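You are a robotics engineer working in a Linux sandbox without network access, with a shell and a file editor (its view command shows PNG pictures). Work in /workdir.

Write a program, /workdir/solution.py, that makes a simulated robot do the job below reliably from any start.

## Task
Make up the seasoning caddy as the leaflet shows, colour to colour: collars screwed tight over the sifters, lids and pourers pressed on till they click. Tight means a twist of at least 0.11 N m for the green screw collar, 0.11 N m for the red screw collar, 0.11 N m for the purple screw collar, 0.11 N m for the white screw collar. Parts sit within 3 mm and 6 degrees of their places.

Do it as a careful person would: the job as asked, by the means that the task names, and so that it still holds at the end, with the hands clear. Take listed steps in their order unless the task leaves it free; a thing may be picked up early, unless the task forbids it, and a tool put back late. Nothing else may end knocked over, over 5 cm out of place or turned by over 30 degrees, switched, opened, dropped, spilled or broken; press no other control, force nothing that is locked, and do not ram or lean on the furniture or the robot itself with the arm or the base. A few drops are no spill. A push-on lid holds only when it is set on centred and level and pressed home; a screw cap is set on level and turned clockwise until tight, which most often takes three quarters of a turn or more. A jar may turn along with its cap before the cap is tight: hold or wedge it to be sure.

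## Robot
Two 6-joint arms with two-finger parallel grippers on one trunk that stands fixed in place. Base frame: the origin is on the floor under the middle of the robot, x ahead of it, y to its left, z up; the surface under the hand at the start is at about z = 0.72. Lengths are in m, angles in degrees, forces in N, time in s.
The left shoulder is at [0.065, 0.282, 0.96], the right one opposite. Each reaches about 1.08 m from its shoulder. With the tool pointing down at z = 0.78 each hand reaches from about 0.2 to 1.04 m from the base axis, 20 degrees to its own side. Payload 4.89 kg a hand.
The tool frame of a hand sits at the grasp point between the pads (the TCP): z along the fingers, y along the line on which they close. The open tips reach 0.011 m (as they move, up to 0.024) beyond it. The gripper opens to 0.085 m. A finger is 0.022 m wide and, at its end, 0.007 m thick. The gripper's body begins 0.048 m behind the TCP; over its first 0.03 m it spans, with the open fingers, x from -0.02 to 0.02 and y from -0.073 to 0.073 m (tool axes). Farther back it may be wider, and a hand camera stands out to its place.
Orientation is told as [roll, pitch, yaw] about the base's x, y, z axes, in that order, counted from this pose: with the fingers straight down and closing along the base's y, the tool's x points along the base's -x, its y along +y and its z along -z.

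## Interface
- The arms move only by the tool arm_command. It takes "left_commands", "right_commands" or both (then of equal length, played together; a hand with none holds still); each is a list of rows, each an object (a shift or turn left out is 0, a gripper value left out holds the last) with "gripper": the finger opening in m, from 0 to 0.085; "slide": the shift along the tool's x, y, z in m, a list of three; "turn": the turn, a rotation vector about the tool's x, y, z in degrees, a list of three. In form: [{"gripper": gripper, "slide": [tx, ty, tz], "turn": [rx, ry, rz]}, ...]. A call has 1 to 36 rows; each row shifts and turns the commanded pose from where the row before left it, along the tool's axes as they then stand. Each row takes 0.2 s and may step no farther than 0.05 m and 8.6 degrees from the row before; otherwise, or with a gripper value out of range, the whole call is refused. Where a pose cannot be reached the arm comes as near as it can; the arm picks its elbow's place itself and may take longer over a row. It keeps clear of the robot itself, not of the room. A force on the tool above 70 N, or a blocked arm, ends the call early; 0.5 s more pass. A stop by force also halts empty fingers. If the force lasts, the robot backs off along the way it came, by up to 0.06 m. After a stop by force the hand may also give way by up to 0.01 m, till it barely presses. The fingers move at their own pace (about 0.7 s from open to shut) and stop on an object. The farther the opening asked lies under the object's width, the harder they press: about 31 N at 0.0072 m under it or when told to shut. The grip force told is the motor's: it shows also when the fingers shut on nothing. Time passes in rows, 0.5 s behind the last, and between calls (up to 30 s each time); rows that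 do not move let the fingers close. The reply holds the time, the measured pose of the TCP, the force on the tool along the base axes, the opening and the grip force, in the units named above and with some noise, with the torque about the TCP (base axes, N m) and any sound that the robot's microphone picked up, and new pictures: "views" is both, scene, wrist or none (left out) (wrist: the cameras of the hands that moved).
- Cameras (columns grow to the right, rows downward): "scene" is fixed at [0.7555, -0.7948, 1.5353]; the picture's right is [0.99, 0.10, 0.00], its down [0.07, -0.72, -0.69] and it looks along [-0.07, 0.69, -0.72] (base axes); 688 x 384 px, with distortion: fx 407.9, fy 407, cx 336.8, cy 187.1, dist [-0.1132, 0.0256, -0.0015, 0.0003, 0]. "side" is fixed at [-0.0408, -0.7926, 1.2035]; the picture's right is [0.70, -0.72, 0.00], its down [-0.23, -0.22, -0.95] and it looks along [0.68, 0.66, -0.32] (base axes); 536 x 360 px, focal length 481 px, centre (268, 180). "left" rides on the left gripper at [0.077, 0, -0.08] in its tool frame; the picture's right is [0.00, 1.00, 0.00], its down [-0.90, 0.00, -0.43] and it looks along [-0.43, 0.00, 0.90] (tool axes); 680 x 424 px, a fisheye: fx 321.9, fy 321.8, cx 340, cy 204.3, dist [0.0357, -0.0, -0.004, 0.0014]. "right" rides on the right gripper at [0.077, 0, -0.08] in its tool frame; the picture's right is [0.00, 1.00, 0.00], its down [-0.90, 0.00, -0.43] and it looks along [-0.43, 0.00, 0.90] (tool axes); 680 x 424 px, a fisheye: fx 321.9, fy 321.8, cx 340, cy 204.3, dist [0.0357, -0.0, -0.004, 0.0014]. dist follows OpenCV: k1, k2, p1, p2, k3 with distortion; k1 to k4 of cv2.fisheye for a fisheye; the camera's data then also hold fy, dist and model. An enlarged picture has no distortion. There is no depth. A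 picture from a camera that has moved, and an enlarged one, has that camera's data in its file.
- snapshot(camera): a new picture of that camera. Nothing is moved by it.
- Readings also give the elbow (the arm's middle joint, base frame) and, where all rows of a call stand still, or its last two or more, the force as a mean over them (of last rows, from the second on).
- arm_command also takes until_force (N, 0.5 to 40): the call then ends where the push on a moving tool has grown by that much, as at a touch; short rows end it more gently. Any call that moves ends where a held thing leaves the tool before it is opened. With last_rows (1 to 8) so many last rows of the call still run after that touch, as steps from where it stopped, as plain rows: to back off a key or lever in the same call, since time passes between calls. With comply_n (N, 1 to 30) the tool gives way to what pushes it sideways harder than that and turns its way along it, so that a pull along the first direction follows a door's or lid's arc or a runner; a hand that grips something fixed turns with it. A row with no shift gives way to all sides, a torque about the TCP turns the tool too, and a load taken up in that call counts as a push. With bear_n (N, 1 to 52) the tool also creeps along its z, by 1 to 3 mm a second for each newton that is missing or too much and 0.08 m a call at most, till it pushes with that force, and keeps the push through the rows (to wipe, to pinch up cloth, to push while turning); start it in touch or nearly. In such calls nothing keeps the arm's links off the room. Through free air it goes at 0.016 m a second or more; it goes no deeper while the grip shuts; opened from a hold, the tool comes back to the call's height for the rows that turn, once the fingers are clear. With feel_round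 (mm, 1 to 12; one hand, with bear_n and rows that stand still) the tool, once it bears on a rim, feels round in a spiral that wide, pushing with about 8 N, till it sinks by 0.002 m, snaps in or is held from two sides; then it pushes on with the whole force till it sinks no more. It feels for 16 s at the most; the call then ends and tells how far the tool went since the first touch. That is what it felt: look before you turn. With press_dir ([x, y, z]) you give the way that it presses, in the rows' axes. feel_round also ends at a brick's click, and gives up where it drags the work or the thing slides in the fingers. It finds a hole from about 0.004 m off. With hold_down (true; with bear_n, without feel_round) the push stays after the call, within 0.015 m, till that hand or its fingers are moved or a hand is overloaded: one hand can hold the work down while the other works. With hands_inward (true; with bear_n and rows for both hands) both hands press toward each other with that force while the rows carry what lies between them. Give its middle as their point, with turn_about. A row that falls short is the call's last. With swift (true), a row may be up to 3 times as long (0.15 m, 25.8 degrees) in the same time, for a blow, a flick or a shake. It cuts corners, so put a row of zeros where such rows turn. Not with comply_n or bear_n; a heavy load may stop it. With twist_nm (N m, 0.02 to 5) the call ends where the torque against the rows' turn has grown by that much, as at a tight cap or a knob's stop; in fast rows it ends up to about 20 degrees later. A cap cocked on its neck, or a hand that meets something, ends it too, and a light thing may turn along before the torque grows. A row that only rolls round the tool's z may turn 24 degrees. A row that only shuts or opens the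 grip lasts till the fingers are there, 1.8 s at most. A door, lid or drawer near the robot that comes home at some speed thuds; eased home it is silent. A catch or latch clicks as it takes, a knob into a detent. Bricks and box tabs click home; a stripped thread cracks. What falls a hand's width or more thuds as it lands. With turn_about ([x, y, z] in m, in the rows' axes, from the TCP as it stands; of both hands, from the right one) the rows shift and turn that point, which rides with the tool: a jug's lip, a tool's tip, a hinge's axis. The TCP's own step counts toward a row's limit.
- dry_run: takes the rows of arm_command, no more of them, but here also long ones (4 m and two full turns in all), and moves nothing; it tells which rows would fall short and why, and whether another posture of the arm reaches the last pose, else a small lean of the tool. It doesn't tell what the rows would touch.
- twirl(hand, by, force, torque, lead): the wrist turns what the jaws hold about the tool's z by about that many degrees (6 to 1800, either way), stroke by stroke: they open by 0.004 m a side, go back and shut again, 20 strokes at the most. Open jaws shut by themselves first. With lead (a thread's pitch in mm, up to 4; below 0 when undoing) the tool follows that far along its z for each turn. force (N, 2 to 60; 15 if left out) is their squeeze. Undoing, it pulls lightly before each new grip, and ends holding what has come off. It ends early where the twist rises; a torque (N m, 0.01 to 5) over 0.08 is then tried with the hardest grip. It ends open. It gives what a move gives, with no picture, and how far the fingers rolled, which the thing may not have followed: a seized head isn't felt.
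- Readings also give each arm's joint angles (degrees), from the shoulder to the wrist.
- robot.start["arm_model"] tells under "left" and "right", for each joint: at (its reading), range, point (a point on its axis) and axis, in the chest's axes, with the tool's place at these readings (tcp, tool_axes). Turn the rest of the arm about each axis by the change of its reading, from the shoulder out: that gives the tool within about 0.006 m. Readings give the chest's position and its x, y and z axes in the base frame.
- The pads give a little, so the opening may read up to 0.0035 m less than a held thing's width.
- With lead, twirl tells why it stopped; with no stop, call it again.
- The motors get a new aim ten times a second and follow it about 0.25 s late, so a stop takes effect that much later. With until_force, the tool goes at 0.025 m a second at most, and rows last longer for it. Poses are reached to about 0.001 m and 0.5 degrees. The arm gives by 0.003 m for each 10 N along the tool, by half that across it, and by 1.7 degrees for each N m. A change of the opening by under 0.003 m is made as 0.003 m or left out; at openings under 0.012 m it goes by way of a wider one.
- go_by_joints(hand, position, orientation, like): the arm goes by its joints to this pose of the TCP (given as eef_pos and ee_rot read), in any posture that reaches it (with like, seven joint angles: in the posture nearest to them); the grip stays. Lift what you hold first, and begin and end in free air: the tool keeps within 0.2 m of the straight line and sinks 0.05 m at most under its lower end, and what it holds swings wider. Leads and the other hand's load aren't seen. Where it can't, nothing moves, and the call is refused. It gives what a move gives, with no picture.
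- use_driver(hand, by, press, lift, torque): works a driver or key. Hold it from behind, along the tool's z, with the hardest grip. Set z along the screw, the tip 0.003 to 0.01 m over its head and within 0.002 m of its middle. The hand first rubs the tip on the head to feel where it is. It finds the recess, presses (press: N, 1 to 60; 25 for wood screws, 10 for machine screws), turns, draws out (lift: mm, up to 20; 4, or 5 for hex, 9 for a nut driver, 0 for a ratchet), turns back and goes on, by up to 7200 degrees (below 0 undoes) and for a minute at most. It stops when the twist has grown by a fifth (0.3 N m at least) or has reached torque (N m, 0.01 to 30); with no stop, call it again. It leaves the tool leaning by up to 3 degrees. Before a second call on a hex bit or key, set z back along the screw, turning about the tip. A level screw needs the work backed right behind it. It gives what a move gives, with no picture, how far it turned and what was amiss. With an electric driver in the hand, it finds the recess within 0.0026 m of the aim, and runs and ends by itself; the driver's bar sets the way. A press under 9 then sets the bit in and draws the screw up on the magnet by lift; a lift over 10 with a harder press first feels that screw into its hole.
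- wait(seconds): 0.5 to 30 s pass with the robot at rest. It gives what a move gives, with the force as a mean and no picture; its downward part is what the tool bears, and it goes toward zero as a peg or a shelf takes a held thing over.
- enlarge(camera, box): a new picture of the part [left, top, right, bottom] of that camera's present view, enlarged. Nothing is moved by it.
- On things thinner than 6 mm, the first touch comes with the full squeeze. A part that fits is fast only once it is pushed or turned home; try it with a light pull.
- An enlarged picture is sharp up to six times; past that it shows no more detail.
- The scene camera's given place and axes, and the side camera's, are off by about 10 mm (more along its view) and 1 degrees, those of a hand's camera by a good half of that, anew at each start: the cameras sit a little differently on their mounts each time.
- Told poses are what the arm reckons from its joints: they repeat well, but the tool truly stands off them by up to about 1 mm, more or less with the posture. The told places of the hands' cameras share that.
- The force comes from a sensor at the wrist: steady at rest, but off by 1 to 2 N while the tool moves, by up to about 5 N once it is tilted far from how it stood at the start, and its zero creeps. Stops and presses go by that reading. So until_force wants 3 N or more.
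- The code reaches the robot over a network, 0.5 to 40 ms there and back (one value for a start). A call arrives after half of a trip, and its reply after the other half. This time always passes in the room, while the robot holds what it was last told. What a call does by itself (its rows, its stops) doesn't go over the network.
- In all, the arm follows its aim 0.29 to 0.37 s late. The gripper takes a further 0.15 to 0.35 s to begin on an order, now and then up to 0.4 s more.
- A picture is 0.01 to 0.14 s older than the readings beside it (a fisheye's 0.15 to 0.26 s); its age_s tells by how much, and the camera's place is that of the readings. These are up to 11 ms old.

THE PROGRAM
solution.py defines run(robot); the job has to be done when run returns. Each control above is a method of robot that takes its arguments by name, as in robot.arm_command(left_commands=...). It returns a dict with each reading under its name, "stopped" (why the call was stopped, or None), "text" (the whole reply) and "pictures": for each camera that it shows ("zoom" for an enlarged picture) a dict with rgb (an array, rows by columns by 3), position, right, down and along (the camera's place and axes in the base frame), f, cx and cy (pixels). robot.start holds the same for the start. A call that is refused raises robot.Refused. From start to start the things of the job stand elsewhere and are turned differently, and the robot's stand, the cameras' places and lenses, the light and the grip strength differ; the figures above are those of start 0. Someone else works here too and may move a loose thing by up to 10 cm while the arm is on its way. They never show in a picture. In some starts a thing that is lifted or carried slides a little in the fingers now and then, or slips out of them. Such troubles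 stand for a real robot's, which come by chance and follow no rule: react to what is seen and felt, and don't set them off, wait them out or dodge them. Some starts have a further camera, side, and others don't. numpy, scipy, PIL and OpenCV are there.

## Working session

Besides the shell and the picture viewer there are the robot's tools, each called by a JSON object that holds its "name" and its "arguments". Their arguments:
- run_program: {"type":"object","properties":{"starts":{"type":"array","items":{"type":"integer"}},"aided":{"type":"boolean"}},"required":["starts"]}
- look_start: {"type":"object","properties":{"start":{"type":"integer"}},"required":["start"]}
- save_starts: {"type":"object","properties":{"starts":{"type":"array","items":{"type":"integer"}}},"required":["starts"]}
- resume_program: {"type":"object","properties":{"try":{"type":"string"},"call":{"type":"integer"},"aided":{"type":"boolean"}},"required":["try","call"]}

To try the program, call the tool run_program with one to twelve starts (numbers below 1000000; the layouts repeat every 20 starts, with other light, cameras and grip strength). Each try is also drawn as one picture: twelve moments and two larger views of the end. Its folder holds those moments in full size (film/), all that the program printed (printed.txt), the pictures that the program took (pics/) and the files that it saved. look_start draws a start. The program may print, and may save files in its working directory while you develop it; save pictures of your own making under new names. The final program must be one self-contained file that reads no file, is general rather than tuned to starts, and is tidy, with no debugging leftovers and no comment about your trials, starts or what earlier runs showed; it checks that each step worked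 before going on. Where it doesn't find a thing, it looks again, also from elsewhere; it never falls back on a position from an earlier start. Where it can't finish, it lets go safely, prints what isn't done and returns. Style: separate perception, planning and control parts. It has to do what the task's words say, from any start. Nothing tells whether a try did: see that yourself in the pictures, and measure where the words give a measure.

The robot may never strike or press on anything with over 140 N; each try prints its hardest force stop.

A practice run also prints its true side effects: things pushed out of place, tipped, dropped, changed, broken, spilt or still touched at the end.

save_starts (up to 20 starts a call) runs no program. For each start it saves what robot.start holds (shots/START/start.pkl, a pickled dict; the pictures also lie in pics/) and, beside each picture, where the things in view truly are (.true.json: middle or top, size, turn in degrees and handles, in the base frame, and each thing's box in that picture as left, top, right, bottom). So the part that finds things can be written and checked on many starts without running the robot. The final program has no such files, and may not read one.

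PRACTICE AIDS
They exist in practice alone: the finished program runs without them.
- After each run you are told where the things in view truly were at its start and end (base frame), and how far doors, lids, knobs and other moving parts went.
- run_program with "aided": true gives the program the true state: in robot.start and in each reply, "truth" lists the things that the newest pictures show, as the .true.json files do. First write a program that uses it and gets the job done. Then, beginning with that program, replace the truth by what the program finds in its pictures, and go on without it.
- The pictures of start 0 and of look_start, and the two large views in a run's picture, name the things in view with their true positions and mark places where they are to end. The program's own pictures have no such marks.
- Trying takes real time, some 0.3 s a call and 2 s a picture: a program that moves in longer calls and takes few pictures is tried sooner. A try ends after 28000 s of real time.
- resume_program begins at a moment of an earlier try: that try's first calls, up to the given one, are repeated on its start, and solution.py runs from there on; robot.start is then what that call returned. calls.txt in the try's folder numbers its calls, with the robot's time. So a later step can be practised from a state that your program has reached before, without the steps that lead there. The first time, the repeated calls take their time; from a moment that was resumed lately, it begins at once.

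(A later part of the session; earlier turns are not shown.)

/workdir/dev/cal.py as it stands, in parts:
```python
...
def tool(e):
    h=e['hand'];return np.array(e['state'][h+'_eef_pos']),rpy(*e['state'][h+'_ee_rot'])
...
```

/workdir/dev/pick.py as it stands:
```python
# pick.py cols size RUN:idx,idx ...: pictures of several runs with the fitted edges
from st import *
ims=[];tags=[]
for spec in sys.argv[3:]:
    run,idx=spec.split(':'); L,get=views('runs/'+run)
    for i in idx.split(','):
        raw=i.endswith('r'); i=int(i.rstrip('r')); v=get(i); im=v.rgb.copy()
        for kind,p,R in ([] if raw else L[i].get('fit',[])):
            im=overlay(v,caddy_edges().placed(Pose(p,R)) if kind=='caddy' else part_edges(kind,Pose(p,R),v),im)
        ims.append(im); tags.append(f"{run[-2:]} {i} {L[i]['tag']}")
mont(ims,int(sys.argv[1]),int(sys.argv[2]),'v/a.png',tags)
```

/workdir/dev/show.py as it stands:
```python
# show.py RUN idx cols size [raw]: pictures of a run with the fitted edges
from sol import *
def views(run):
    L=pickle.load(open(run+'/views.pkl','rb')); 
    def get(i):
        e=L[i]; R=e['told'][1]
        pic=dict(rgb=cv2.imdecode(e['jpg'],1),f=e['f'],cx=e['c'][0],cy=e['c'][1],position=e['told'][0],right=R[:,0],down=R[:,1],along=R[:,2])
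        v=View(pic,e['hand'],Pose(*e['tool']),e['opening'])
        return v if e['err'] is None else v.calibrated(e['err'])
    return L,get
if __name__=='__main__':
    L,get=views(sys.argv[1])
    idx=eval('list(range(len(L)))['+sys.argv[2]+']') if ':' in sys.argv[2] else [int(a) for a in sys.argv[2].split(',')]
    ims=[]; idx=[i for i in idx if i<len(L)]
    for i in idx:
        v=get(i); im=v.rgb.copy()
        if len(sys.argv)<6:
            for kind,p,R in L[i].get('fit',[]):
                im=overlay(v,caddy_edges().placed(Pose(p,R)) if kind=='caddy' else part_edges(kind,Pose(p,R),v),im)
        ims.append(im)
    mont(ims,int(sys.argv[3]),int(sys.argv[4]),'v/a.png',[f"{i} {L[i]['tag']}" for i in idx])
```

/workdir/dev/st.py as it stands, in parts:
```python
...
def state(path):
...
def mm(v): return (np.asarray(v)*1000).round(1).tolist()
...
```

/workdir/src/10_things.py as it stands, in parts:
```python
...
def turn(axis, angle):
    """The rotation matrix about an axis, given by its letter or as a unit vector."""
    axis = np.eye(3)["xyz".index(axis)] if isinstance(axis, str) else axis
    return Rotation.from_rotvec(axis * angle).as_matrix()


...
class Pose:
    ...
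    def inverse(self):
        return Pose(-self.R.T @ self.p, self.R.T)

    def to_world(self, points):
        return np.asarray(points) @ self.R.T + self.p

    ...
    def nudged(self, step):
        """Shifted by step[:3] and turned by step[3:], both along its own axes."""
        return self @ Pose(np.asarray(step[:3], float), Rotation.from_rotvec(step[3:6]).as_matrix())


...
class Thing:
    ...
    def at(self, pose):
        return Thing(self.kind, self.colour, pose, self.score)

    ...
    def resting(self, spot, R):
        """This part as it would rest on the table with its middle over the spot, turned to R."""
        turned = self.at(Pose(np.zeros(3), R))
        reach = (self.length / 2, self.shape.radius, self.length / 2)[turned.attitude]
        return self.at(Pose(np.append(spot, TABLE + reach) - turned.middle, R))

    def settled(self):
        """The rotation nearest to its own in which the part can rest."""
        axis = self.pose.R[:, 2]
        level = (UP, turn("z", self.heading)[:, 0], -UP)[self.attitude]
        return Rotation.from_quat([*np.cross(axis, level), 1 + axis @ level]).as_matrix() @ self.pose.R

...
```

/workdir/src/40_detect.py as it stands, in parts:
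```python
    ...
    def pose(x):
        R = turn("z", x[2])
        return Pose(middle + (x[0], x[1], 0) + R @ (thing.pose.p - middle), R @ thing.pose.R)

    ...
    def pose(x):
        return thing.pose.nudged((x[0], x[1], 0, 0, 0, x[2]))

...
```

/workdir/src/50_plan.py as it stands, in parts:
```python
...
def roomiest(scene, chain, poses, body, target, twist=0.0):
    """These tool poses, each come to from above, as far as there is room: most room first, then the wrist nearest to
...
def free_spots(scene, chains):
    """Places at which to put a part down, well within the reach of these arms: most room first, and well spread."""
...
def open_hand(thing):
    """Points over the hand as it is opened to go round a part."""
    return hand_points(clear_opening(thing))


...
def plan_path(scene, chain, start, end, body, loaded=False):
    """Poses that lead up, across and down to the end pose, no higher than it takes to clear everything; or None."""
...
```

View /workdir/runs/025_start39/film.png

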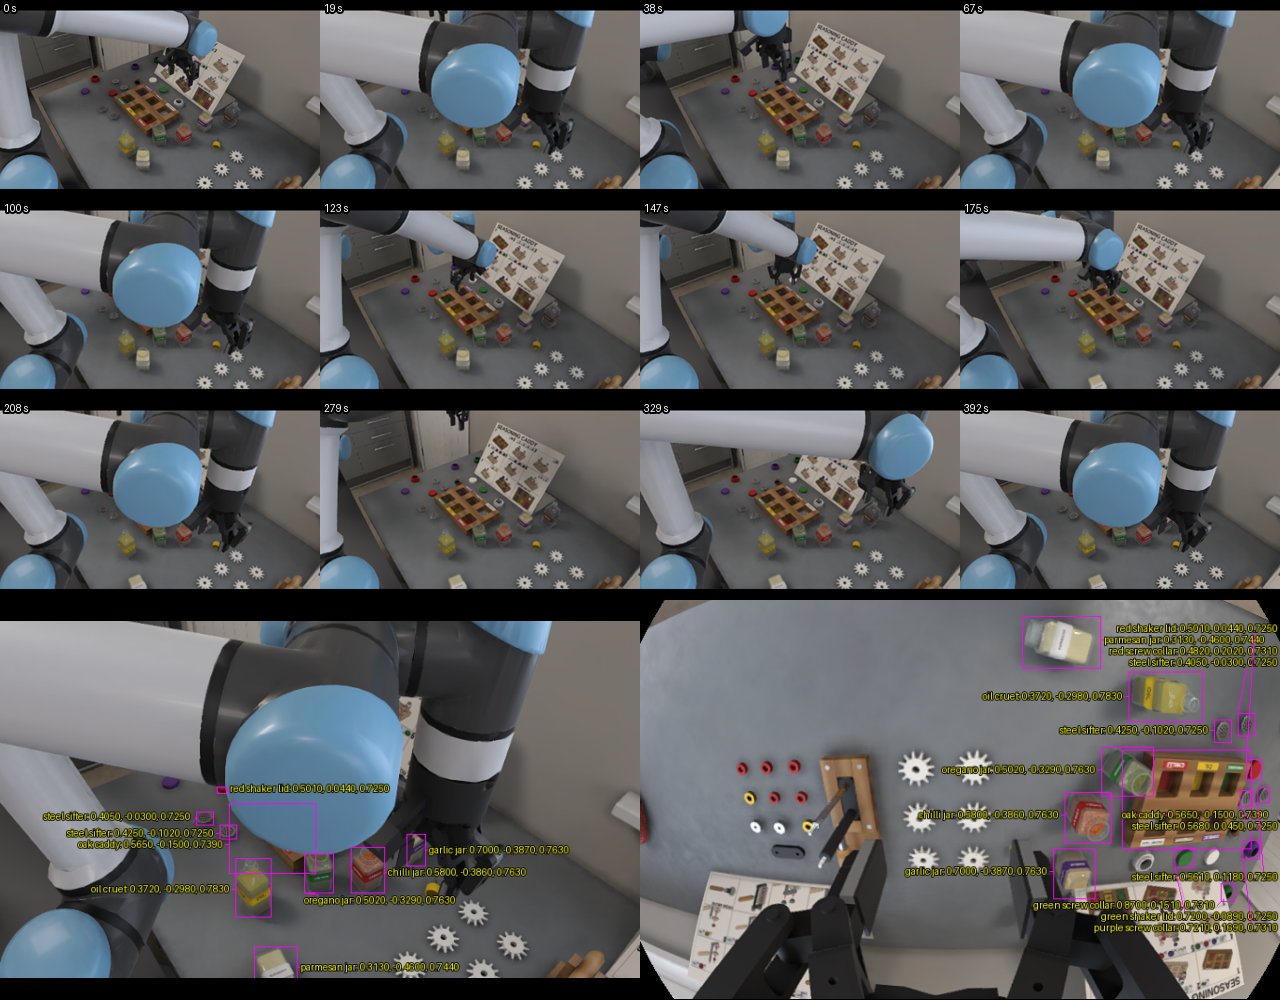

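```bash
cd /workdir && sed -n '/work_on pourer brown/,/recover the yellow pourer did/p' runs/025_start38/trace.txt | cut -c1-250; for s in 32 41; do echo == $s; grep -n -B5 -A8 "held thing left the tool'" runs/025_start$s/trace.txt | cut -c1-230; done
```

```text
# 1186.9 work_on pourer brown
# 1186.9 take right brown pourer ([701.7, -155.6, 749.9], 101, 'lean', -20)
 pic 177 table brown pourer [701.3, -158.6, 734.0] d [-1.0, 0.1] -1.3 q 0.73
 pic 178 table brown pourer [700.4, -155.8, 734.0] d [-0.9, 2.9] -0.3 q 0.41
# 1201.1 recover the brown pourer is not where it was pourer brown
# 1201.1 look_round [699.7, -148.6, 734.0]
  loose 2 ['brown pourer(l) 0.700 -0.149 1.21', 'yellow pourer(l) 0.604 -0.514 1.15']
# 1217.0 work_on pourer brown
# 1217.0 take right brown pourer ([700.8, -155.8, 749.9], 100, 'lean', -20)
 pic 182 table brown pourer [701.1, -158.6, 734.0] d [-0.3, 0.3] -1.0 q 0.69
 pic 183 table brown pourer [701.0, -158.7, 734.0] d [-0.1, -0.1] -2.4 q 0.39
# 1232.9 recover the brown pourer is not where it was pourer brown
# 1232.9 look_round [699.5, -148.5, 734.0]
  loose 2 ['brown pourer(l) 0.700 -0.149 1.13', 'yellow pourer(l) 0.604 -0.514 1.15']
# 1247.7 work_on pourer brown
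# 1247.7 take right brown pourer ([701.0, -155.8, 749.9], 100, 'lean', -20)
 pic 187 table brown pourer [701.2, -158.7, 734.0] d [-0.3, 0.2] -1.0 q 0.72
 pic 188 table brown pourer [700.9, -158.2, 734.0] d [-0.3, 0.5] 0.0 q 0.39
# 1263.5 recover the brown pourer is not where it was pourer brown
# 1263.5 look_round [699.6, -148.6, 734.0]
  loose 2 ['brown pourer(l) 0.700 -0.149 1.13', 'yellow pourer(l) 0.604 -0.514 1.15']
# 1279.2 work_on pourer brown
# 1279.2 take right brown pourer ([700.9, -156.0, 749.9], -79, 'lean', 20)
 pic 192 table brown pourer [701.9, -159.8, 734.0] d [0.3, -0.7] -1.1 q 0.77
 pic 193 table brown pourer [701.8, -159.9, 734.0] d [-0.1, -0.2] 0.3 q 0.72
 pic 194 hand brown pourer [-7.8, 0.2, 13.8] d [0.2, 0.2, 0.0] [0.0, -0.0, 0.1] q 0.75 w 0.0283
# 1300.4 put_down right 0.0
 pic 195 hand brown pourer [-7.9, 0.1, 13.8] d [-0.0, -0.1, 0.0] [0.0, 0.0, -0.1] q 0.83 w 0.0283
    1314.5 arm_command {'until_force': 4} [417.1, 71.5, 749.5] F [0.4, -0.6, 0.1] T [0.04, 0.04, -0.04] w 0.0283 ['stopped in row 9 (right hand): UF']
# 1325.5 take left brown pourer ([394.8, 71.6, 749.4], 0, 'lean', -35)
 pic 196 table brown pourer [418.1, 74.4, 734.0] d [-1.7, 2.9] -0.0 q 0.8
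 pic 197 table brown pourer [419.3, 74.4, 734.0] d [1.3, 0.0] 0.0 q 0.6
 pic 198 hand brown pourer [-11.2, 0.0, 25.4] d [0.8, 0.0, -1.7] [0.0, 0.2, 0.1] q 0.83 w 0.028
# 1343.0 put_down left 1.5707963267948966
 pic 199 hand brown pourer [-11.2, -0.1, 25.4] d [-0.0, -0.1, 0.0] [-0.0, 0.0, -0.0] q 0.89 w 0.028
    1362.3 arm_command {'until_force': 4} [406.5, 56.8, 743.8] F [-0.6, 1.2, 1.1] T [-0.06, -0.1, -0.17] w 0.028 ['stopped in row 9 (left hand): UF']
# 1375.5 take right brown pourer ([409.1, 70.9, 747.9], -10, 'lean', 0)
 pic 200 table brown pourer [410.3, 71.6, 720.0] d [1.2, 0.7] 0.0 q 0.83
 pic 201 table brown pourer [410.6, 71.5, 720.0] d [0.3, -0.1] 0.0 q 0.71
 pic 202 hand brown pourer [-0.5, 0.1, 28.2] d [-0.1, 0.1, 0.0] [0.0, 0.0, 0.0] q 0.74 w 0.0276
 pic 203 caddy [565.3, -150.0] d [-0.2, 0.2] 0.0 q 0.96
 pic 204 hand brown pourer [-0.5, 0.1, 28.2] d [-0.0, 0.0, 0.0] [0.0, 0.0, 0.0] q 0.77 w 0.0276
 pic 205 top brown cruet [606.9, -151.1, 730.0] d [0.3, -0.4] 0.0 q 0.89
 pic 206 hand brown pourer [-0.5, 0.1, 28.2] d [-0.0, -0.0, 0.0] [0.0, 0.0, 0.0] q 0.8 w 0.0276
    1410.8 arm_command {'until_force': 4} [606.5, -151.0, 871.6] F [-0.1, -0.1, 1.6] T [0.0, 0.01, 0.0] w 0.0276 ['stopped in row 12 (right hand): UF']
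    1413.2 arm_command {'until_force': 15} [606.8, -150.9, 871.6] F [-0.4, -0.6, 2.2] T [0.0, 0.03, 0.0] w 0.0276 ['stopped in row 9 (right hand): UF']
 pic 207 top brown pourer [607.0, -151.4, 842.0] d [0.1, -0.4] 0.0 q 0.7
# 1416.5 press_top pourer brown 35
    1423.2 arm_command {'until_force': 4} [606.1, -151.4, 887.4] F [-0.1, -0.8, 1.3] T [0.1, -0.01, 0.0] w 0.0136 ['stopped in row 9 (right hand): UF']
    1427.7 arm_command {'until_force': 35} [607.3, -151.3, 886.4] F [-1.0, -0.4, 3.7] T [0.02, 0.04, -0.01] w 0.0136 ['heard: snap', 'stopped in row 20 (right hand): UF']
  proud -0.5
# 1429.1 work_on pourer yellow
# 1429.1 take right yellow pourer ([601.4, -499.4, 749.4], -79, 'lean', -35)
 pic 208 table yellow pourer [607.1, -524.3, 734.0] d [0.9, -0.3] 0.7 q 0.81
 pic 209 table yellow pourer [607.7, -525.9, 734.0] d [0.6, -1.7] 0.9 q 0.58
 pic 210 hand yellow pourer [-11.1, 0.2, 24.4] d [1.4, 0.2, -1.9] [-0.3, -0.1, -0.5] q 0.83 w 0.0283
# 1445.5 put_down right 1.5707963267948966
# 1445.5 recover no room to put the yellow pourer down pourer yellow
# 1445.5 put_down right
 pic 211 hand yellow pourer [-11.1, 0.2, 24.4] d [0.0, 0.0, 0.0] [0.0, 0.0, 0.2] q 0.93 w 0.0283
    1465.1 arm_command {'until_force': 4} [402.8, 59.9, 748.6] F [0.7, -0.6, 1.6] T [0.01, 0.06, 0.06] w 0.0283 ['stopped in row 9 (right hand): UF']
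# 1468.0 work_on pourer yellow
# 1475.8 take left yellow pourer ([399.2, 53.0, 746.2], -117, 'lean', 55)
 pic 212 table yellow pourer [409.4, 81.6, 734.0] d [-3.8, 1.1] 0.1 q 0.88
 pic 213 table yellow pourer [409.5, 81.5, 734.0] d [0.0, -0.1] 0.3 q 0.87
 pic 214 hand yellow pourer [7.9, -0.1, 32.0] d [0.1, -0.1, 0.0] [-0.0, -0.0, 0.2] q 0.89 w 0.0276
# 1494.6 put_down left -1.5707963267948966
 pic 215 hand yellow pourer [7.9, -0.0, 32.0] d [-0.0, 0.0, 0.0] [0.0, -0.0, -0.3] q 0.82 w 0.0276
    1513.0 arm_command {'until_force': 4} [399.9, 78.3, 751.5] F [0.0, -1.0, 1.1] T [0.13, 0.04, 0.03] w 0.0276 ['stopped in row 9 (left hand): UF']
# 1523.5 take right yellow pourer ([409.4, 71.3, 747.9], 53, 'lean', 0)
 pic 216 table yellow pourer [411.0, 71.0, 720.0] d [1.6, -0.2] 0.0 q 0.89
 pic 217 table yellow pourer [411.0, 71.1, 720.0] d [0.0, 0.0] 0.0 q 0.84
 pic 218 hand yellow pourer [0.5, 0.2, 27.9] d [-0.3, 0.2, 0.0] [0.0, 0.0, 0.0] q 0.89 w 0.0276
 pic 219 caddy [565.3, -150.1] d [0.1, -0.1] -0.0 q 0.86
 pic 220 hand yellow pourer [0.5, 0.2, 27.9] d [-0.0, -0.0, 0.0] [0.0, 0.0, 0.0] q 0.89 w 0.0276
 pic 221 top yellow cruet [524.5, -149.7, 730.0] d [-0.2, 0.2] 0.0 q 0.88
 pic 222 hand yellow pourer [0.5, 0.2, 27.9] d [0.0, -0.0, 0.0] [0.0, 0.0, 0.0] q 0.86 w 0.0276
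    1553.0 arm_command {'until_force': 4} [525.4, -149.0, 881.7] F [-0.4, -0.8, 0.4] T [0.03, 0.0, 0.0] w 0.0276 ['stopped in row 6 (right hand): UF']
# 1553.0 recover the yellow pourer did not go into its place pourer yellow
== 32
61-# 328.2 take left sifter ([818.2, 110.8, 749.4], -15, 'lean', 0)
62- pic 64 table sifter [818.9, 110.9, 720.0] d [0.7, 0.2] 0.0 q 1.0
63- pic 65 table sifter [819.4, 111.0, 720.0] d [0.5, 0.0] 0.0 q 0.99
64- pic 66 hand sifter [-0.5, -0.1, 29.4] d [0.1, -0.1, 0.0] [0.0, 0.0, 0.0] q 1.0 w 0.0371
65-# 344.9 put_down left 0.0
66:    355.4 arm_command {} [388.0, -139.2, 892.1] F [-0.3, 0.2, -0.1] T [-0.04, -0.01, 0.01] w 0.0272 ['heard: thud', 'stopped in row 10 (left hand): the held thing left the tool']
67-# 355.4 recover the left arm was stopped: stopped in row 10 (left hand): the held thing left the tool; the commanded pose is now the measured one sifter purple
68-# 356.6 look_round [388.3, -139.5, 868.2]
69-  loose 15 ['sifter(o) 0.245 -0.251 1.37', 'purple collar 0.341 -0.020 1.38', 'purple lid 0.465 0.006 1.46', 'brown pourer(l) 0.736 -0.225 0.91', 'brown cruet 0.646 -0.343 1.11', 'yellow pourer(l) 0.730 0.035 1.13', 'yellow cru
70-# 378.7 work_on sifter purple
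71-# 378.7 take right sifter ([755.0, -32.5, 749.4], -15, 'lean', 0)
72- pic 70 table sifter [756.0, -33.1, 720.0] d [0.9, -0.6] 0.0 q 0.99
73- pic 71 table sifter [756.7, -33.2, 720.0] d [0.7, -0.2] 0.0 q 0.99
74- pic 72 hand sifter [-0.1, 0.1, 29.5] d [-0.2, 0.1, 0.0] [0.0, 0.0, 0.0] q 0.95 w 0.0371
--
93-# 449.6 take right sifter ([253.7, -241.8, 747.5], 45, 'lean', 55)
94- pic 86 table sifter [244.6, -250.1, 731.0] d [-0.0, 0.8] 0.0 q 0.97
95- pic 87 table sifter [244.7, -250.1, 731.0] d [0.1, -0.0] 0.0 q 0.92
96- pic 88 hand sifter [-6.3, 0.2, 19.6] d [0.1, 0.2, 0.0] [-0.0, -0.0, -0.0] q 0.85 w 0.0299
97-# 462.8 put_down right -1.5707963267948966
98:    470.2 arm_command {} [367.7, -187.3, 791.3] F [-1.0, 0.0, 1.2] T [0.0, -0.11, 0.02] w 0.0207 ['stopped in row 27 (right hand): the held thing left the tool']
99-# 470.2 recover the right arm was stopped: stopped in row 27 (right hand): the held thing left the tool; the commanded pose is now the measured one sifter green
100-# 471.9 look_round [383.9, -183.2, 772.4]
101-  loose 13 ['purple collar 0.341 -0.020 1.17', 'sifter(o) 0.404 -0.179 1.31', 'purple lid 0.465 0.006 1.46', 'brown pourer(l) 0.736 -0.225 0.91', 'brown cruet 0.646 -0.343 1.11', 'yellow pourer(l) 0.730 0.035 1.13', 'yellow cr
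102-# 483.4 work_on sifter green
103-# 483.4 take right sifter ([406.9, -166.2, 747.5], 75, 'lean', 55)
104- pic 92 table sifter [403.5, -177.9, 731.0] d [-0.1, 0.8] 0.0 q 0.98
105- pic 93 table sifter [403.4, -177.9, 731.0] d [-0.1, -0.1] 0.0 q 0.97
106- pic 94 hand sifter [-6.0, 0.1, 20.7] d [0.2, 0.1, 0.0] [0.0, -0.0, 0.0] q 0.91 w 0.0299
== 41
228-# 1157.2 work_on lid green
229-# 1157.2 take right green lid ([639.0, 196.6, 745.1], 45, 'lean', 0)
230- pic 166 table green lid [639.0, 196.5, 720.0] d [-0.0, -0.2] 0.0 q 0.93
231- pic 167 table green lid [639.2, 196.8, 720.0] d [0.2, 0.3] 0.0 q 0.94
232- pic 168 hand green lid [0.2, 0.1, 25.4] d [-0.2, 0.1, 0.0] [0.0, 0.0, 0.0] q 0.92 w 0.0429
233:    1177.4 arm_command {} [633.1, 111.9, 898.0] F [0.0, 0.9, -0.3] T [-0.16, 0.03, 0.01] w 0.0338 ['heard: thud', 'stopped in row 5 (right hand): the held thing left the tool']
234-# 1177.4 recover the right arm was stopped: stopped in row 5 (right hand): the held thing left the tool; the commanded pose is now the measured one lid green
235-# 1178.9 look_round [633.1, 112.0, 878.1]
236-  loose 5 ['green lid(o) 0.645 0.101 1.35', 'brown cruet 0.818 -0.302 0.97', 'brown pourer(l) 0.570 -0.288 1.07', 'yellow pourer(l) 0.506 -0.333 1.08', 'yellow cruet 0.437 -0.296 1.26']
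237-# 1201.1 work_on lid green
238-# 1201.1 take left green lid ([656.3, 104.0, 743.0], 15, 'lean', 55)
239- pic 172 table green lid [645.5, 101.5, 731.0] d [0.5, 0.5] 0.0 q 0.93
240- pic 173 table green lid [645.4, 101.2, 731.0] d [-0.1, -0.3] 0.0 q 0.85
241- pic 174 hand green lid [-2.2, 0.7, 16.7] d [0.7, 0.7, -0.4] [-0.1, -2.5, -0.2] q 0.76 w 0.0414
--
245-# 1249.8 take right green lid ([436.8, -125.1, 747.7], -45, 'lean', 55)
246- pic 176 table green lid [416.2, -105.4, 741.5] d [0.4, -1.1] -0.2 q 0.91
247- pic 177 table green lid [416.3, -105.3, 741.5] d [0.1, 0.1] 0.0 q 0.89
248- pic 178 hand green lid [11.5, 0.2, 28.0] d [0.1, 0.2, 0.0] [0.0, -0.0, 0.2] q 0.99 w 0.0426
249-# 1266.9 put_down right -1.5707963267948966
250:    1275.5 arm_command {} [421.5, -117.2, 895.4] F [0.6, 0.4, -0.9] T [-0.06, 0.08, -0.02] w 0.0323 ['heard: thud', 'stopped in row 30 (right hand): the held thing left the tool']
251-# 1275.5 recover the right arm was stopped: stopped in row 30 (right hand): the held thing left the tool; the commanded pose is now the measured one lid green
252-# 1276.8 look_round [416.8, -118.1, 870.9]
253-  loose 5 ['green lid 0.389 -0.125 1.46', 'brown cruet 0.818 -0.302 0.97', 'brown pourer(l) 0.570 -0.288 1.07', 'yellow pourer(l) 0.506 -0.333 1.08', 'yellow cruet 0.437 -0.296 1.26']
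254-# 1286.8 work_on lid green
255-# 1286.8 take right green lid ([388.9, -124.5, 745.1], 105, 'lean', 0)
256- pic 182 table green lid [389.4, -123.9, 720.0] d [0.4, 0.6] 0.0 q 0.94
257- pic 183 table green lid [389.2, -124.0, 720.0] d [-0.2, -0.1] 0.0 q 0.94
258- pic 184 hand green lid [-0.3, 0.0, 25.0] d [0.1, 0.0, 0.0] [0.0, 0.0, 0.0] q 0.94 w 0.0429
```

```bash
cd /workdir && for r in runs/02[0-5]_*; do grep -B6 -A3 "held thing left the tool'" $r/trace.txt | grep -E "^# .* (take|put_down|work_on|place)|held thing left the tool'|loose" | cut -c1-150 | sed "s|^|${r:5} |"; done; grep -h "hand " runs/02[35]_*/trace.txt | awk -F' d ' '{print $2}' | python3 -c "
import sys,re
import numpy as np
R=[list(map(float,re.findall(r'-?[\d.]+',l)))[:7] for l in sys.stdin if l.strip()]
R=np.array([r for r in R if len(r)==7]); print(len(R), (np.linalg.norm(R[:,:3],axis=1)>2.5).sum(), (np.linalg.norm(R[:,3:6],axis=1)>3).sum()); print(R[(np.linalg.norm(R[:,:3],axis=1)>2.5)|(np.linalg.norm(R[:,3:6],axis=1)>3)])"
```

```text
023_start20 # 1176.9 take right green lid ([480.4, 202.9, 745.1], 60, 'lean', 0)
023_start20     1195.7 arm_command {} [536.9, 71.6, 921.4] F [-0.4, -0.3, 0.2] T [0.03, -0.05, -0.01] w 0.0319 ['heard: thud', 'stopped in row 7 (right hand): the
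023_start20   loose 4 ['brown pourer(l) 0.629 -0.275 1.06', 'yellow cruet 0.651 -0.412 1.01', 'yellow pourer(l) 0.747 0.088 0.98', 'brown cruet 0.880 -0.443 0.89'
023_start23 # 294.0 take right sifter ([452.7, -114.5, 749.4], 45, 'lean', 0)
023_start23     310.8 arm_command {} [453.9, -114.1, 888.9] F [0.3, 0.4, -0.2] T [-0.07, 0.04, -0.01] w 0.0292 ['stopped in row 6 (right hand): the held thing lef
023_start23   loose 15 ['purple lid 0.449 -0.011 1.30', 'white collar 0.636 0.089 1.40', 'red lid 0.744 0.102 1.39', 'sifter 0.809 0.179 1.39', 'green lid 0.583 0
023_start24 # 658.2 take left purple collar ([831.2, 187.4, 746.3], -30, 'lean', -15)
023_start24 # 674.9 put_down left 
023_start24     676.5 arm_command {} [833.4, 187.0, 864.3] F [0.1, 0.0, 0.6] T [0.0, 0.13, -0.03] w 0.0373 ['stopped in row 5 (left hand): the held thing left the
023_start24   loose 11 ['purple collar 0.839 0.187 1.06', 'white lid 0.678 0.244 1.00', 'purple lid 0.365 -0.044 1.52', 'green lid 0.635 0.158 1.44', 'red lid 0.6
023_start24 # 1335.8 take right brown pourer ([599.9, -310.5, 751.9], -41, 'lean', 0)
023_start24 # 1350.5 put_down right 
023_start24     1358.6 arm_command {} [280.2, -34.2, 898.1] F [-0.8, -0.5, 0.4] T [0.07, -0.11, 0.01] w 0.0188 ['heard: thud', 'stopped in row 26 (right hand): th
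023_start24   loose 2 ['brown pourer(l) 0.274 -0.041 1.15', 'yellow pourer(l) 0.650 -0.035 1.02']
023_start27 # 344.9 take left sifter ([848.8, 117.0, 749.4], -15, 'lean', 0)
023_start27 # 362.9 put_down left 
023_start27     364.7 arm_command {} [851.2, 117.1, 861.2] F [-0.7, 0.1, 0.0] T [-0.02, -0.11, 0.0] w 0.0291 ['stopped in row 5 (left hand): the held thing left t
023_start27   loose 14 ['sifter 0.863 0.129 1.75', 'sifter 0.793 0.093 1.74', 'purple lid 0.725 0.114 1.51', 'green lid 0.461 -0.008 1.41', 'red lid 0.396 0.068 1
023_start30 # 396.5 take right sifter ([245.9, 163.7, 749.4], 75, 'lean', 0)
023_start30     418.2 arm_command {} [522.8, -134.8, 933.7] F [-0.3, 0.0, 0.2] T [-0.03, -0.02, 0.01] w 0.0291 ['stopped in row 18 (right hand): the held thing le
023_start30   loose 15 ['red lid 0.371 -0.047 1.51', 'brown cruet 0.669 -0.047 0.97', 'sifter 0.596 0.233 1.66', 'sifter 0.335 0.151 1.64', 'sifter 0.666 0.198 1.
025_start32 # 321.9 work_on sifter purple
025_start32 # 328.2 take left sifter ([818.2, 110.8, 749.4], -15, 'lean', 0)
025_start32 # 344.9 put_down left 0.0
025_start32     355.4 arm_command {} [388.0, -139.2, 892.1] F [-0.3, 0.2, -0.1] T [-0.04, -0.01, 0.01] w 0.0272 ['heard: thud', 'stopped in row 10 (left hand): th
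025_start32   loose 15 ['sifter(o) 0.245 -0.251 1.37', 'purple collar 0.341 -0.020 1.38', 'purple lid 0.465 0.006 1.46', 'brown pourer(l) 0.736 -0.225 0.91', 'bro
025_start32 # 449.6 work_on sifter green
025_start32 # 449.6 take right sifter ([253.7, -241.8, 747.5], 45, 'lean', 55)
025_start32 # 462.8 put_down right -1.5707963267948966
025_start32     470.2 arm_command {} [367.7, -187.3, 791.3] F [-1.0, 0.0, 1.2] T [0.0, -0.11, 0.02] w 0.0207 ['stopped in row 27 (right hand): the held thing left
025_start32   loose 13 ['purple collar 0.341 -0.020 1.17', 'sifter(o) 0.404 -0.179 1.31', 'purple lid 0.465 0.006 1.46', 'brown pourer(l) 0.736 -0.225 0.91', 'bro
025_start39 # 143.4 work_on jar white
025_start39 # 143.4 take right white jar ([385.9, -381.2, 781.5], -39, 'lean', 0)
025_start39     163.2 arm_command {} [386.7, -381.5, 922.0] F [-0.2, -0.2, 0.1] T [0.03, -0.03, -0.01] w 0.0391 ['stopped in row 6 (right hand): the held thing le
025_start39   loose 20 ['white lid(l) 0.308 -0.470 0.84', 'yellow cruet 0.372 -0.298 1.25', 'green jar 0.502 -0.328 1.37', 'brown pourer(l) 0.650 0.041 0.97', 'br
025_start41 # 1157.2 work_on lid green
025_start41 # 1157.2 take right green lid ([639.0, 196.6, 745.1], 45, 'lean', 0)
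025_start41     1177.4 arm_command {} [633.1, 111.9, 898.0] F [0.0, 0.9, -0.3] T [-0.16, 0.03, 0.01] w 0.0338 ['heard: thud', 'stopped in row 5 (right hand): the 
025_start41   loose 5 ['green lid(o) 0.645 0.101 1.35', 'brown cruet 0.818 -0.302 0.97', 'brown pourer(l) 0.570 -0.288 1.07', 'yellow pourer(l) 0.506 -0.333 1.08'
025_start41 # 1249.8 take right green lid ([436.8, -125.1, 747.7], -45, 'lean', 55)
025_start41 # 1266.9 put_down right -1.5707963267948966
025_start41     1275.5 arm_command {} [421.5, -117.2, 895.4] F [0.6, 0.4, -0.9] T [-0.06, 0.08, -0.02] w 0.0323 ['heard: thud', 'stopped in row 30 (right hand): t
025_start41   loose 5 ['green lid 0.389 -0.125 1.46', 'brown cruet 0.818 -0.302 0.97', 'brown pourer(l) 0.570 -0.288 1.07', 'yellow pourer(l) 0.506 -0.333 1.08', 
1397 8 1
[[ 0.   -0.1   3.6   0.1  -0.4  -0.    0.8 ]
 [ 0.1  -0.1   6.5   0.    0.1  -0.1   0.82]
 [ 0.   -0.2   6.3   0.2  -0.1   0.    0.75]
 [ 1.5   0.7  -2.   -0.2   0.3  -0.2   0.87]
 [ 0.5  -0.2   6.    0.1   0.8   0.3   0.9 ]
 [-0.1  -0.    2.5   0.   -0.2  -0.    0.89]
 [ 1.5   0.1  -2.5  -0.    0.4   0.1   0.81]
 [ 0.4   0.    6.9  -0.   -0.   -0.    0.83]
 [-1.4   0.    1.7   0.    3.7   0.    0.81]]
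```

```bash
cd /workdir && for r in runs/02[0-5]_*; do grep -B3 -A2 "recover the .* is not where it was" $r/trace.txt | grep -v "^  loose" | cut -c1-130 | sed "s|^|${r:5} |"; done | grep -v "^024\|^025_start38" | head -90; for r in runs/02[35]_*; do grep -c "^calibrate" $r/trace.txt; done | tr '\n' ' '; grep "calibrate" runs/025_start35/trace.txt; grep -h " caddy " runs/02[35]_*/trace.txt | awk -F' d ' '{print $2}' | python3 -c "
import sys,re
import numpy as np
R=[list(map(float,re.findall(r'-?[\d.]+',l)))[:4] for l in sys.stdin if l.strip()]
R=np.array([r for r in R if len(r)==4]); print(len(R)); print(R[(np.linalg.norm(R[:,:2],axis=1)>1.5)|(R[:,3]<.7)])"
```

```text
021_start0  pic 33 table brown cruet [880.2, -442.7, 720.0] d [0.7, -0.0] 0.1 q 0.78
021_start0  pic 34 hand brown cruet [0.7, 0.0, 83.9] d [0.5, 0.0, 0.0] [-0.0, -0.0, 0.4] q 0.86 w 0.048
021_start0  pic 35 caddy [615.3, -100.9] d [0.3, -0.5] 0.3 q 0.09
021_start0 # 205.1 recover the caddy is not where it was
021_start0 # 206.4 find_caddy
021_start0  pic 38 caddy [640.7, -83.4] d [-0.4, 0.9] -0.4 q 0.7
022_start11 # 365.3 take right brown pourer ([364.1, 39.9, 751.3], 56, 'lean', -35)
022_start11  pic 64 table brown pourer [378.3, 62.5, 734.2] d [0.5, 2.4] 0.0 q 0.6
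022_start11  pic 65 table brown pourer [378.0, 62.2, 734.2] d [-0.4, -0.3] 0.7 q 0.45
022_start11 # 374.3 recover the brown pourer is not where it was
022_start11 # 376.2 look_round [372.7, 54.2, 734.2]
022_start11 # 389.3 take right brown pourer ([364.2, 41.8, 751.1], 56, 'lean', -35)
022_start11  pic 69 table brown pourer [378.6, 63.1, 734.0] d [0.8, 0.9] -0.2 q 0.53
022_start11  pic 70 table brown pourer [378.3, 62.5, 734.0] d [-0.4, -0.6] 0.8 q 0.41
022_start11 # 400.5 recover the brown pourer is not where it was
022_start11 # 402.3 look_round [373.0, 54.8, 734.0]
022_start11 # 415.5 take right brown pourer ([364.4, 41.6, 751.1], 56, 'lean', -35)
022_start11  pic 74 table brown pourer [378.6, 62.9, 734.0] d [0.5, 1.0] -0.2 q 0.54
022_start11  pic 75 table brown pourer [378.3, 62.5, 734.0] d [-0.3, -0.4] 0.6 q 0.38
022_start11 # 426.8 recover the brown pourer is not where it was
022_start11 # 428.6 look_round [372.9, 54.6, 734.0]
022_start16  pic 29 table brown cruet [651.1, -423.2, 720.0] d [0.3, -0.2] 0.2 q 0.63
022_start16  pic 30 hand brown cruet [-0.6, -0.0, 82.0] d [0.2, -0.0, -0.6] [-0.1, -0.0, 0.2] q 0.73 w 0.048
022_start16  pic 31 caddy [514.9, -148.8] d [-0.0, 1.2] 0.6 q 0.08
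022_start16 # 174.4 recover the caddy is not where it was
022_start16 # 175.8 find_caddy
022_start16  pic 34 caddy [540.1, -215.9] d [-0.8, 0.1] 0.6 q 0.95
022_start16 --
022_start16     343.2 arm_command {'until_force': 4} [532.5, -416.6, 750.3] F [-1.6, 0.0, 1.5] T [0.04, -0.28, -0.16] w 0.0281 ['stopped in ro
022_start16 # 346.3 take right brown pourer ([530.6, -405.1, 747.9], -5, 'lean', 0)
022_start16  pic 58 table brown pourer [530.6, -405.3, 720.0] d [0.0, -0.2] 0.0 q 0.4
022_start16 # 356.7 recover the brown pourer is not where it was
022_start16 # 358.5 look_round [530.6, -405.1, 730.1]
022_start16 --
022_start16 # 525.2 fill pourer yellow
022_start16 # 525.2 take right yellow pourer ([759.3, -436.6, 751.9], -48, 'lean', 0)
022_start16  pic 90 table yellow pourer [768.0, -446.8, 734.0] d [0.3, -0.9] -0.7 q 0.41
022_start16 # 533.7 recover the yellow pourer is not where it was
022_start16 # 535.5 look_round [760.9, -438.4, 734.0]
022_start16 # 548.2 take right yellow pourer ([759.1, -436.7, 751.9], -49, 'lean', 0)
022_start16  pic 94 table yellow pourer [767.8, -446.7, 734.0] d [0.6, -0.6] 0.8 q 0.58
022_start16  pic 95 table yellow pourer [767.9, -447.2, 734.0] d [0.0, -0.5] -0.7 q 0.41
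022_start16 # 559.9 recover the yellow pourer is not where it was
022_start16 # 561.7 look_round [761.1, -439.1, 734.0]
022_start2 # 272.5 fill pourer yellow
022_start2 # 272.5 take right yellow pourer ([774.0, -275.3, 751.9], 41, 'lean', 0)
022_start2  pic 52 table yellow pourer [782.8, -266.7, 734.0] d [-0.5, 0.3] 1.2 q 0.1
022_start2 # 280.2 recover the yellow pourer is not where it was
022_start2 # 282.1 look_round [775.8, -273.7, 734.0]
022_start7  pic 40 top yellow cruet [426.0, -242.5, 730.0] d [-0.6, -0.0] 0.0 q 0.87
022_start7 STATE s_cruet 212.4
022_start7 # 212.4 fill pourer brown
022_start7 # 212.4 recover the brown pourer is not where it was
022_start7 # 214.2 look_round [738.8, -321.3, 734.0]
022_start7 # 228.1 recover the brown pourer is not where it was
022_start7 # 228.1 look_round [738.9, -321.0, 734.0]
022_start7 # 240.9 recover the brown pourer is not where it was
022_start7 # 240.9 look_round [738.7, -320.9, 734.0]
022_start7 # 254.7 recover the brown pourer is not where it was
022_start7 # 254.7 look_round [738.8, -321.1, 734.0]
022_start7 # 268.8 recover the brown pourer is not where it was
022_start7 # 268.8 look_round [738.8, -321.2, 734.0]
022_start7 # 282.4 recover the brown pourer is not where it was
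022_start7 # 282.4 look_round [738.7, -321.2, 734.0]
022_start7 # 295.5 recover the brown pourer is not where it was
022_start7 # 295.5 look_round [738.7, -321.1, 734.0]
023_start26 # 182.7 take right purple jar ([635.3, -268.9, 781.5], -25, 'lean', 0)
023_start26  pic 35 table purple jar [631.3, -273.6, 720.0] d [-3.9, -4.7] 0.1 q 0.89
023_start26     191.2 arm_command {'until_force': 5} [631.9, -273.2, 825.5] F [0.7, -0.3, 1.5] T [0.06, 0.1, 0.0] w 0.0564 ['stopped in row 6 
023_start26 # 191.2 recover the purple jar is not where it was
023_start26 # 192.9 look_round [631.3, -273.6, 763.0]
023_start28 # 146.1 fill jar white
023_start28 # 146.1 take right white jar ([482.8, -300.6, 781.5], -7, 'lean', 0)
023_start28  pic 28 table white jar [482.7, -300.4, 720.0] d [-0.1, 0.2] 1.5 q 0.09
023_start28 # 155.4 recover the white jar is not where it was
023_start28 # 157.5 look_round [482.8, -300.6, 763.0]
025_start37 # 140.8 work_on jar white
025_start37 # 140.8 take right white jar ([285.9, -237.8, 783.1], 78, 'lean', 15)
025_start37  pic 28 table white jar [285.5, -239.5, 720.0] d [0.1, 0.3] 0.6 q 0.08
025_start37 # 154.4 recover the white jar is not where it was jar white
025_start37 # 154.4 look_round [285.5, -239.8, 763.0]
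025_start41     328.4 arm_command {'until_force': 4} [419.5, -108.2, 749.9] F [-0.4, 0.0, 1.0] T [-0.03, -0.02, 0.02] w 0.0372 ['stopped in ro
025_start41 # 339.8 take right sifter ([420.0, -108.0, 749.4], 40, 'lean', 0)
025_start41  pic 60 table sifter [420.4, -107.7, 720.0] d [0.4, 0.2] 0.0 q 0.03
025_start41 # 348.3 recover the sifter is not where it was sifter white
025_start41 # 348.3 look_round [420.0, -108.0, 725.5]
025_start43 # 243.3 work_on jar green
025_start43 # 243.3 take right green jar ([391.2, -238.1, 781.5], 46, 'lean', 0)
025_start43  pic 49 table green jar [387.1, -234.2, 720.0] d [-4.0, 4.0] -5.1 q 0.2
025_start43 # 249.1 recover the green jar is not where it was jar green
3 3 3 3 3 3 3 3 3 3 5 3 3 3 3 5 3 3 3 3 3 3 3 3 calibrate [-2.2, 1.2, 2.9] [-0.02  0.01 -0.2 ] [614.4, -249.5, 720.0] -90.0 q 0.98
calibrate [-9.2, -0.1, 4.5] [ 0.23  0.08 -0.08] [615.5, -248.9, 720.0] -89.82 q 0.97
calibrate [-2.5, 0.8, 2.8] [-0.08  0.06 -0.22] [614.3, -249.5, 720.0] -89.99 q 0.59
calibrate [-2.4, 0.3, 2.7] [-0.1   0.06 -0.42] [634.4, -226.9, 720.0] -90.16 q 0.98
calibrate [-2.8, 0.1, 2.6] [-0.13  0.12 -0.42] [634.6, -227.0, 720.0] -90.16 q 0.95
392
[[-1.7  -0.5   0.1   0.82]
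 [ 1.6   0.7  -0.    0.96]
 [ 1.6  -0.9  -0.4   0.98]
 [ 1.5   0.2   0.    0.96]
 [ 1.3  -0.9   0.    0.94]]
```

```bash
cd /workdir && export PYTHONPATH=$PYTHONPATH:dev && python3 dev/pick.py 4 400 025_start38:177,178,178r,183,192,193,209,197 025_start39:31,32,33,37; grep -h " table " runs/025_*/trace.txt | awk '{k=$4; if($4!="sifter")k=$5; print k,$NF}' | python3 -c "
import sys,numpy as np,collections
D=collections.defaultdict(list)
for l in sys.stdin: k,q=l.split(); D[k].append(float(q))
for k,v in D.items(): print(k,len(v),np.sort(v)[:12],np.median(v))"; for w in hand top; do grep -h " $w " runs/025_*/trace.txt | grep "^ pic" | sed 's/ w .*//' | awk '{k=$4; if($4!="sifter")k=$5; print k,$NF}' | python3 -c "
import sys,numpy as np,collections
D=collections.defaultdict(list)
for l in sys.stdin: k,q=l.split(); D[k].append(float(q))
for k,v in D.items(): print('$w',k,len(v),np.sort(v)[:12],np.median(v))"; done
```

```text
jar 96 [0.08 0.2  0.61 0.67 0.68 0.69 0.7  0.72 0.72 0.74 0.75 0.77] 0.88
sifter 111 [0.03 0.71 0.73 0.83 0.85 0.85 0.86 0.86 0.87 0.88 0.88 0.88] 0.98
collar 98 [0.77 0.79 0.79 0.8  0.8  0.81 0.81 0.82 0.82 0.82 0.83 0.83] 0.88
lid 110 [0.7  0.71 0.77 0.78 0.82 0.82 0.83 0.83 0.83 0.84 0.84 0.84] 0.91
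cruet 46 [0.47 0.54 0.67 0.69 0.69 0.7  0.71 0.73 0.74 0.75 0.76 0.76] 0.8
pourer 124 [0.39 0.39 0.41 0.54 0.58 0.58 0.59 0.6  0.6  0.62 0.63 0.68] 0.83
hand jar 137 [0.73 0.74 0.75 0.75 0.76 0.77 0.77 0.78 0.79 0.8  0.8  0.8 ] 0.86
hand sifter 152 [0.79 0.84 0.85 0.85 0.85 0.86 0.86 0.87 0.87 0.87 0.87 0.87] 0.95
hand collar 142 [0.76 0.76 0.77 0.78 0.8  0.81 0.81 0.81 0.81 0.81 0.81 0.81] 0.85
hand lid 152 [0.76 0.76 0.77 0.77 0.78 0.79 0.79 0.79 0.8  0.8  0.8  0.8 ] 0.88
hand cruet 68 [0.72 0.74 0.75 0.75 0.76 0.78 0.79 0.79 0.8  0.8  0.8  0.81] 0.87
hand pourer 150 [0.68 0.69 0.71 0.72 0.73 0.74 0.74 0.74 0.75 0.77 0.77 0.77] 0.87
top jar 162 [0.7  0.72 0.74 0.74 0.74 0.75 0.76 0.78 0.78 0.79 0.79 0.8 ] 0.915
top sifter 88 [0.84 0.85 0.87 0.88 0.88 0.88 0.88 0.89 0.9  0.9  0.91 0.91] 0.97
top collar 88 [0.75 0.76 0.76 0.76 0.77 0.78 0.78 0.78 0.78 0.78 0.79 0.79] 0.845
top lid 44 [0.64 0.66 0.66 0.67 0.68 0.68 0.69 0.7  0.71 0.72 0.72 0.72] 0.75
top cruet 49 [0.78 0.79 0.8  0.8  0.81 0.81 0.81 0.81 0.81 0.81 0.82 0.82] 0.84
top pourer 22 [0.63 0.65 0.66 0.7  0.71 0.75 0.76 0.77 0.77 0.79 0.81 0.81] 0.81
```

View /workdir/v/a.png

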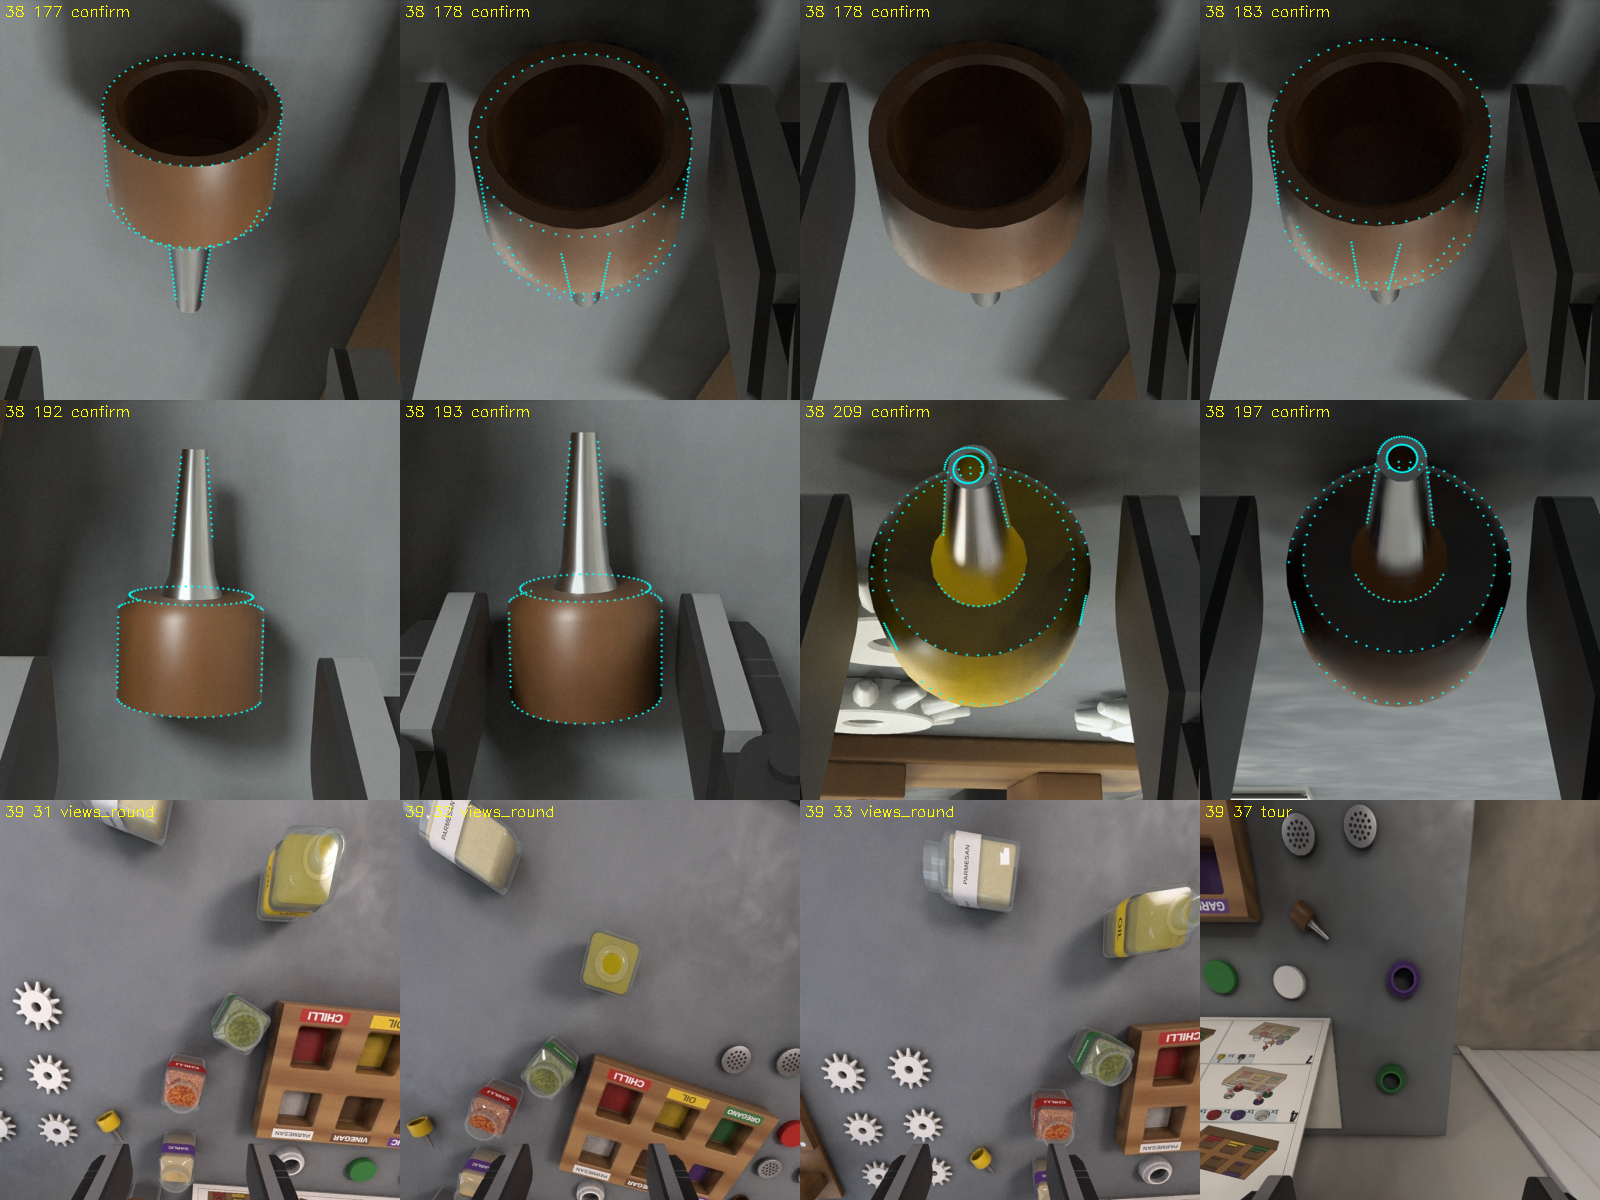

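```bash
cd /workdir && export PYTHONPATH=$PYTHONPATH:dev && cat > dev/t16.py <<'E'
from st import *
sc,ch=state('runs/025_start38/s_cruet.pkl'); c=ch['right']
L,get=views('runs/025_start38'); e=L[210]; tool=Pose(*e['tool']); k,p,R=e['fit'][-1]
sc.loose=[]
part=Thing('pourer','yellow',tool.inverse()@Pose(p,R))
att=part.at(tool.nudged((0,0,0,0,np.pi/2,0))@part.pose).settled()
print(len(sc.spots), sc.span, mm(sc.leaflet.p))
for spot in free_spots(sc,{c}):
    rests=[part.resting(spot,turn('z',a)@att) for a in np.radians(np.arange(0,360,20))]
    poses=[r.pose@part.pose.inverse() for r in rests]
    body=open_hand(part); ok=roomiest(sc,c,poses,body,None)
    print(spot.round(3),len(ok),'low',round(poses[0].to_world(body)[:,2].min(),4),[bool(plan_path(sc,c,tool,p,body)) for p in ok[:3]])
E
python3 dev/t16.py
```

```text
29 (np.float64(-0.3382941891300836), np.float64(0.3887674094549508)) [768.4, -179.5, 720.0]
[0.409 0.071] 0 low 0.7206 []
[ 0.664 -0.417] 0 low 0.7206 []
[ 0.553 -0.36 ] 0 low 0.7206 []
[0.481 0.13 ] 0 low 0.7206 []
[0.548 0.116] 0 low 0.7206 []
[ 0.404 -0.124] 0 low 0.7206 []
[ 0.498 -0.467] 0 low 0.7206 []
[ 0.411 -0.054] 0 low 0.7206 []
[0.553 0.039] 0 low 0.7206 []
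[ 0.707 -0.252] 0 low 0.7206 []
[0.452 0.02 ] 0 low 0.7206 []
[0.618 0.12 ] 0 low 0.7206 []
```

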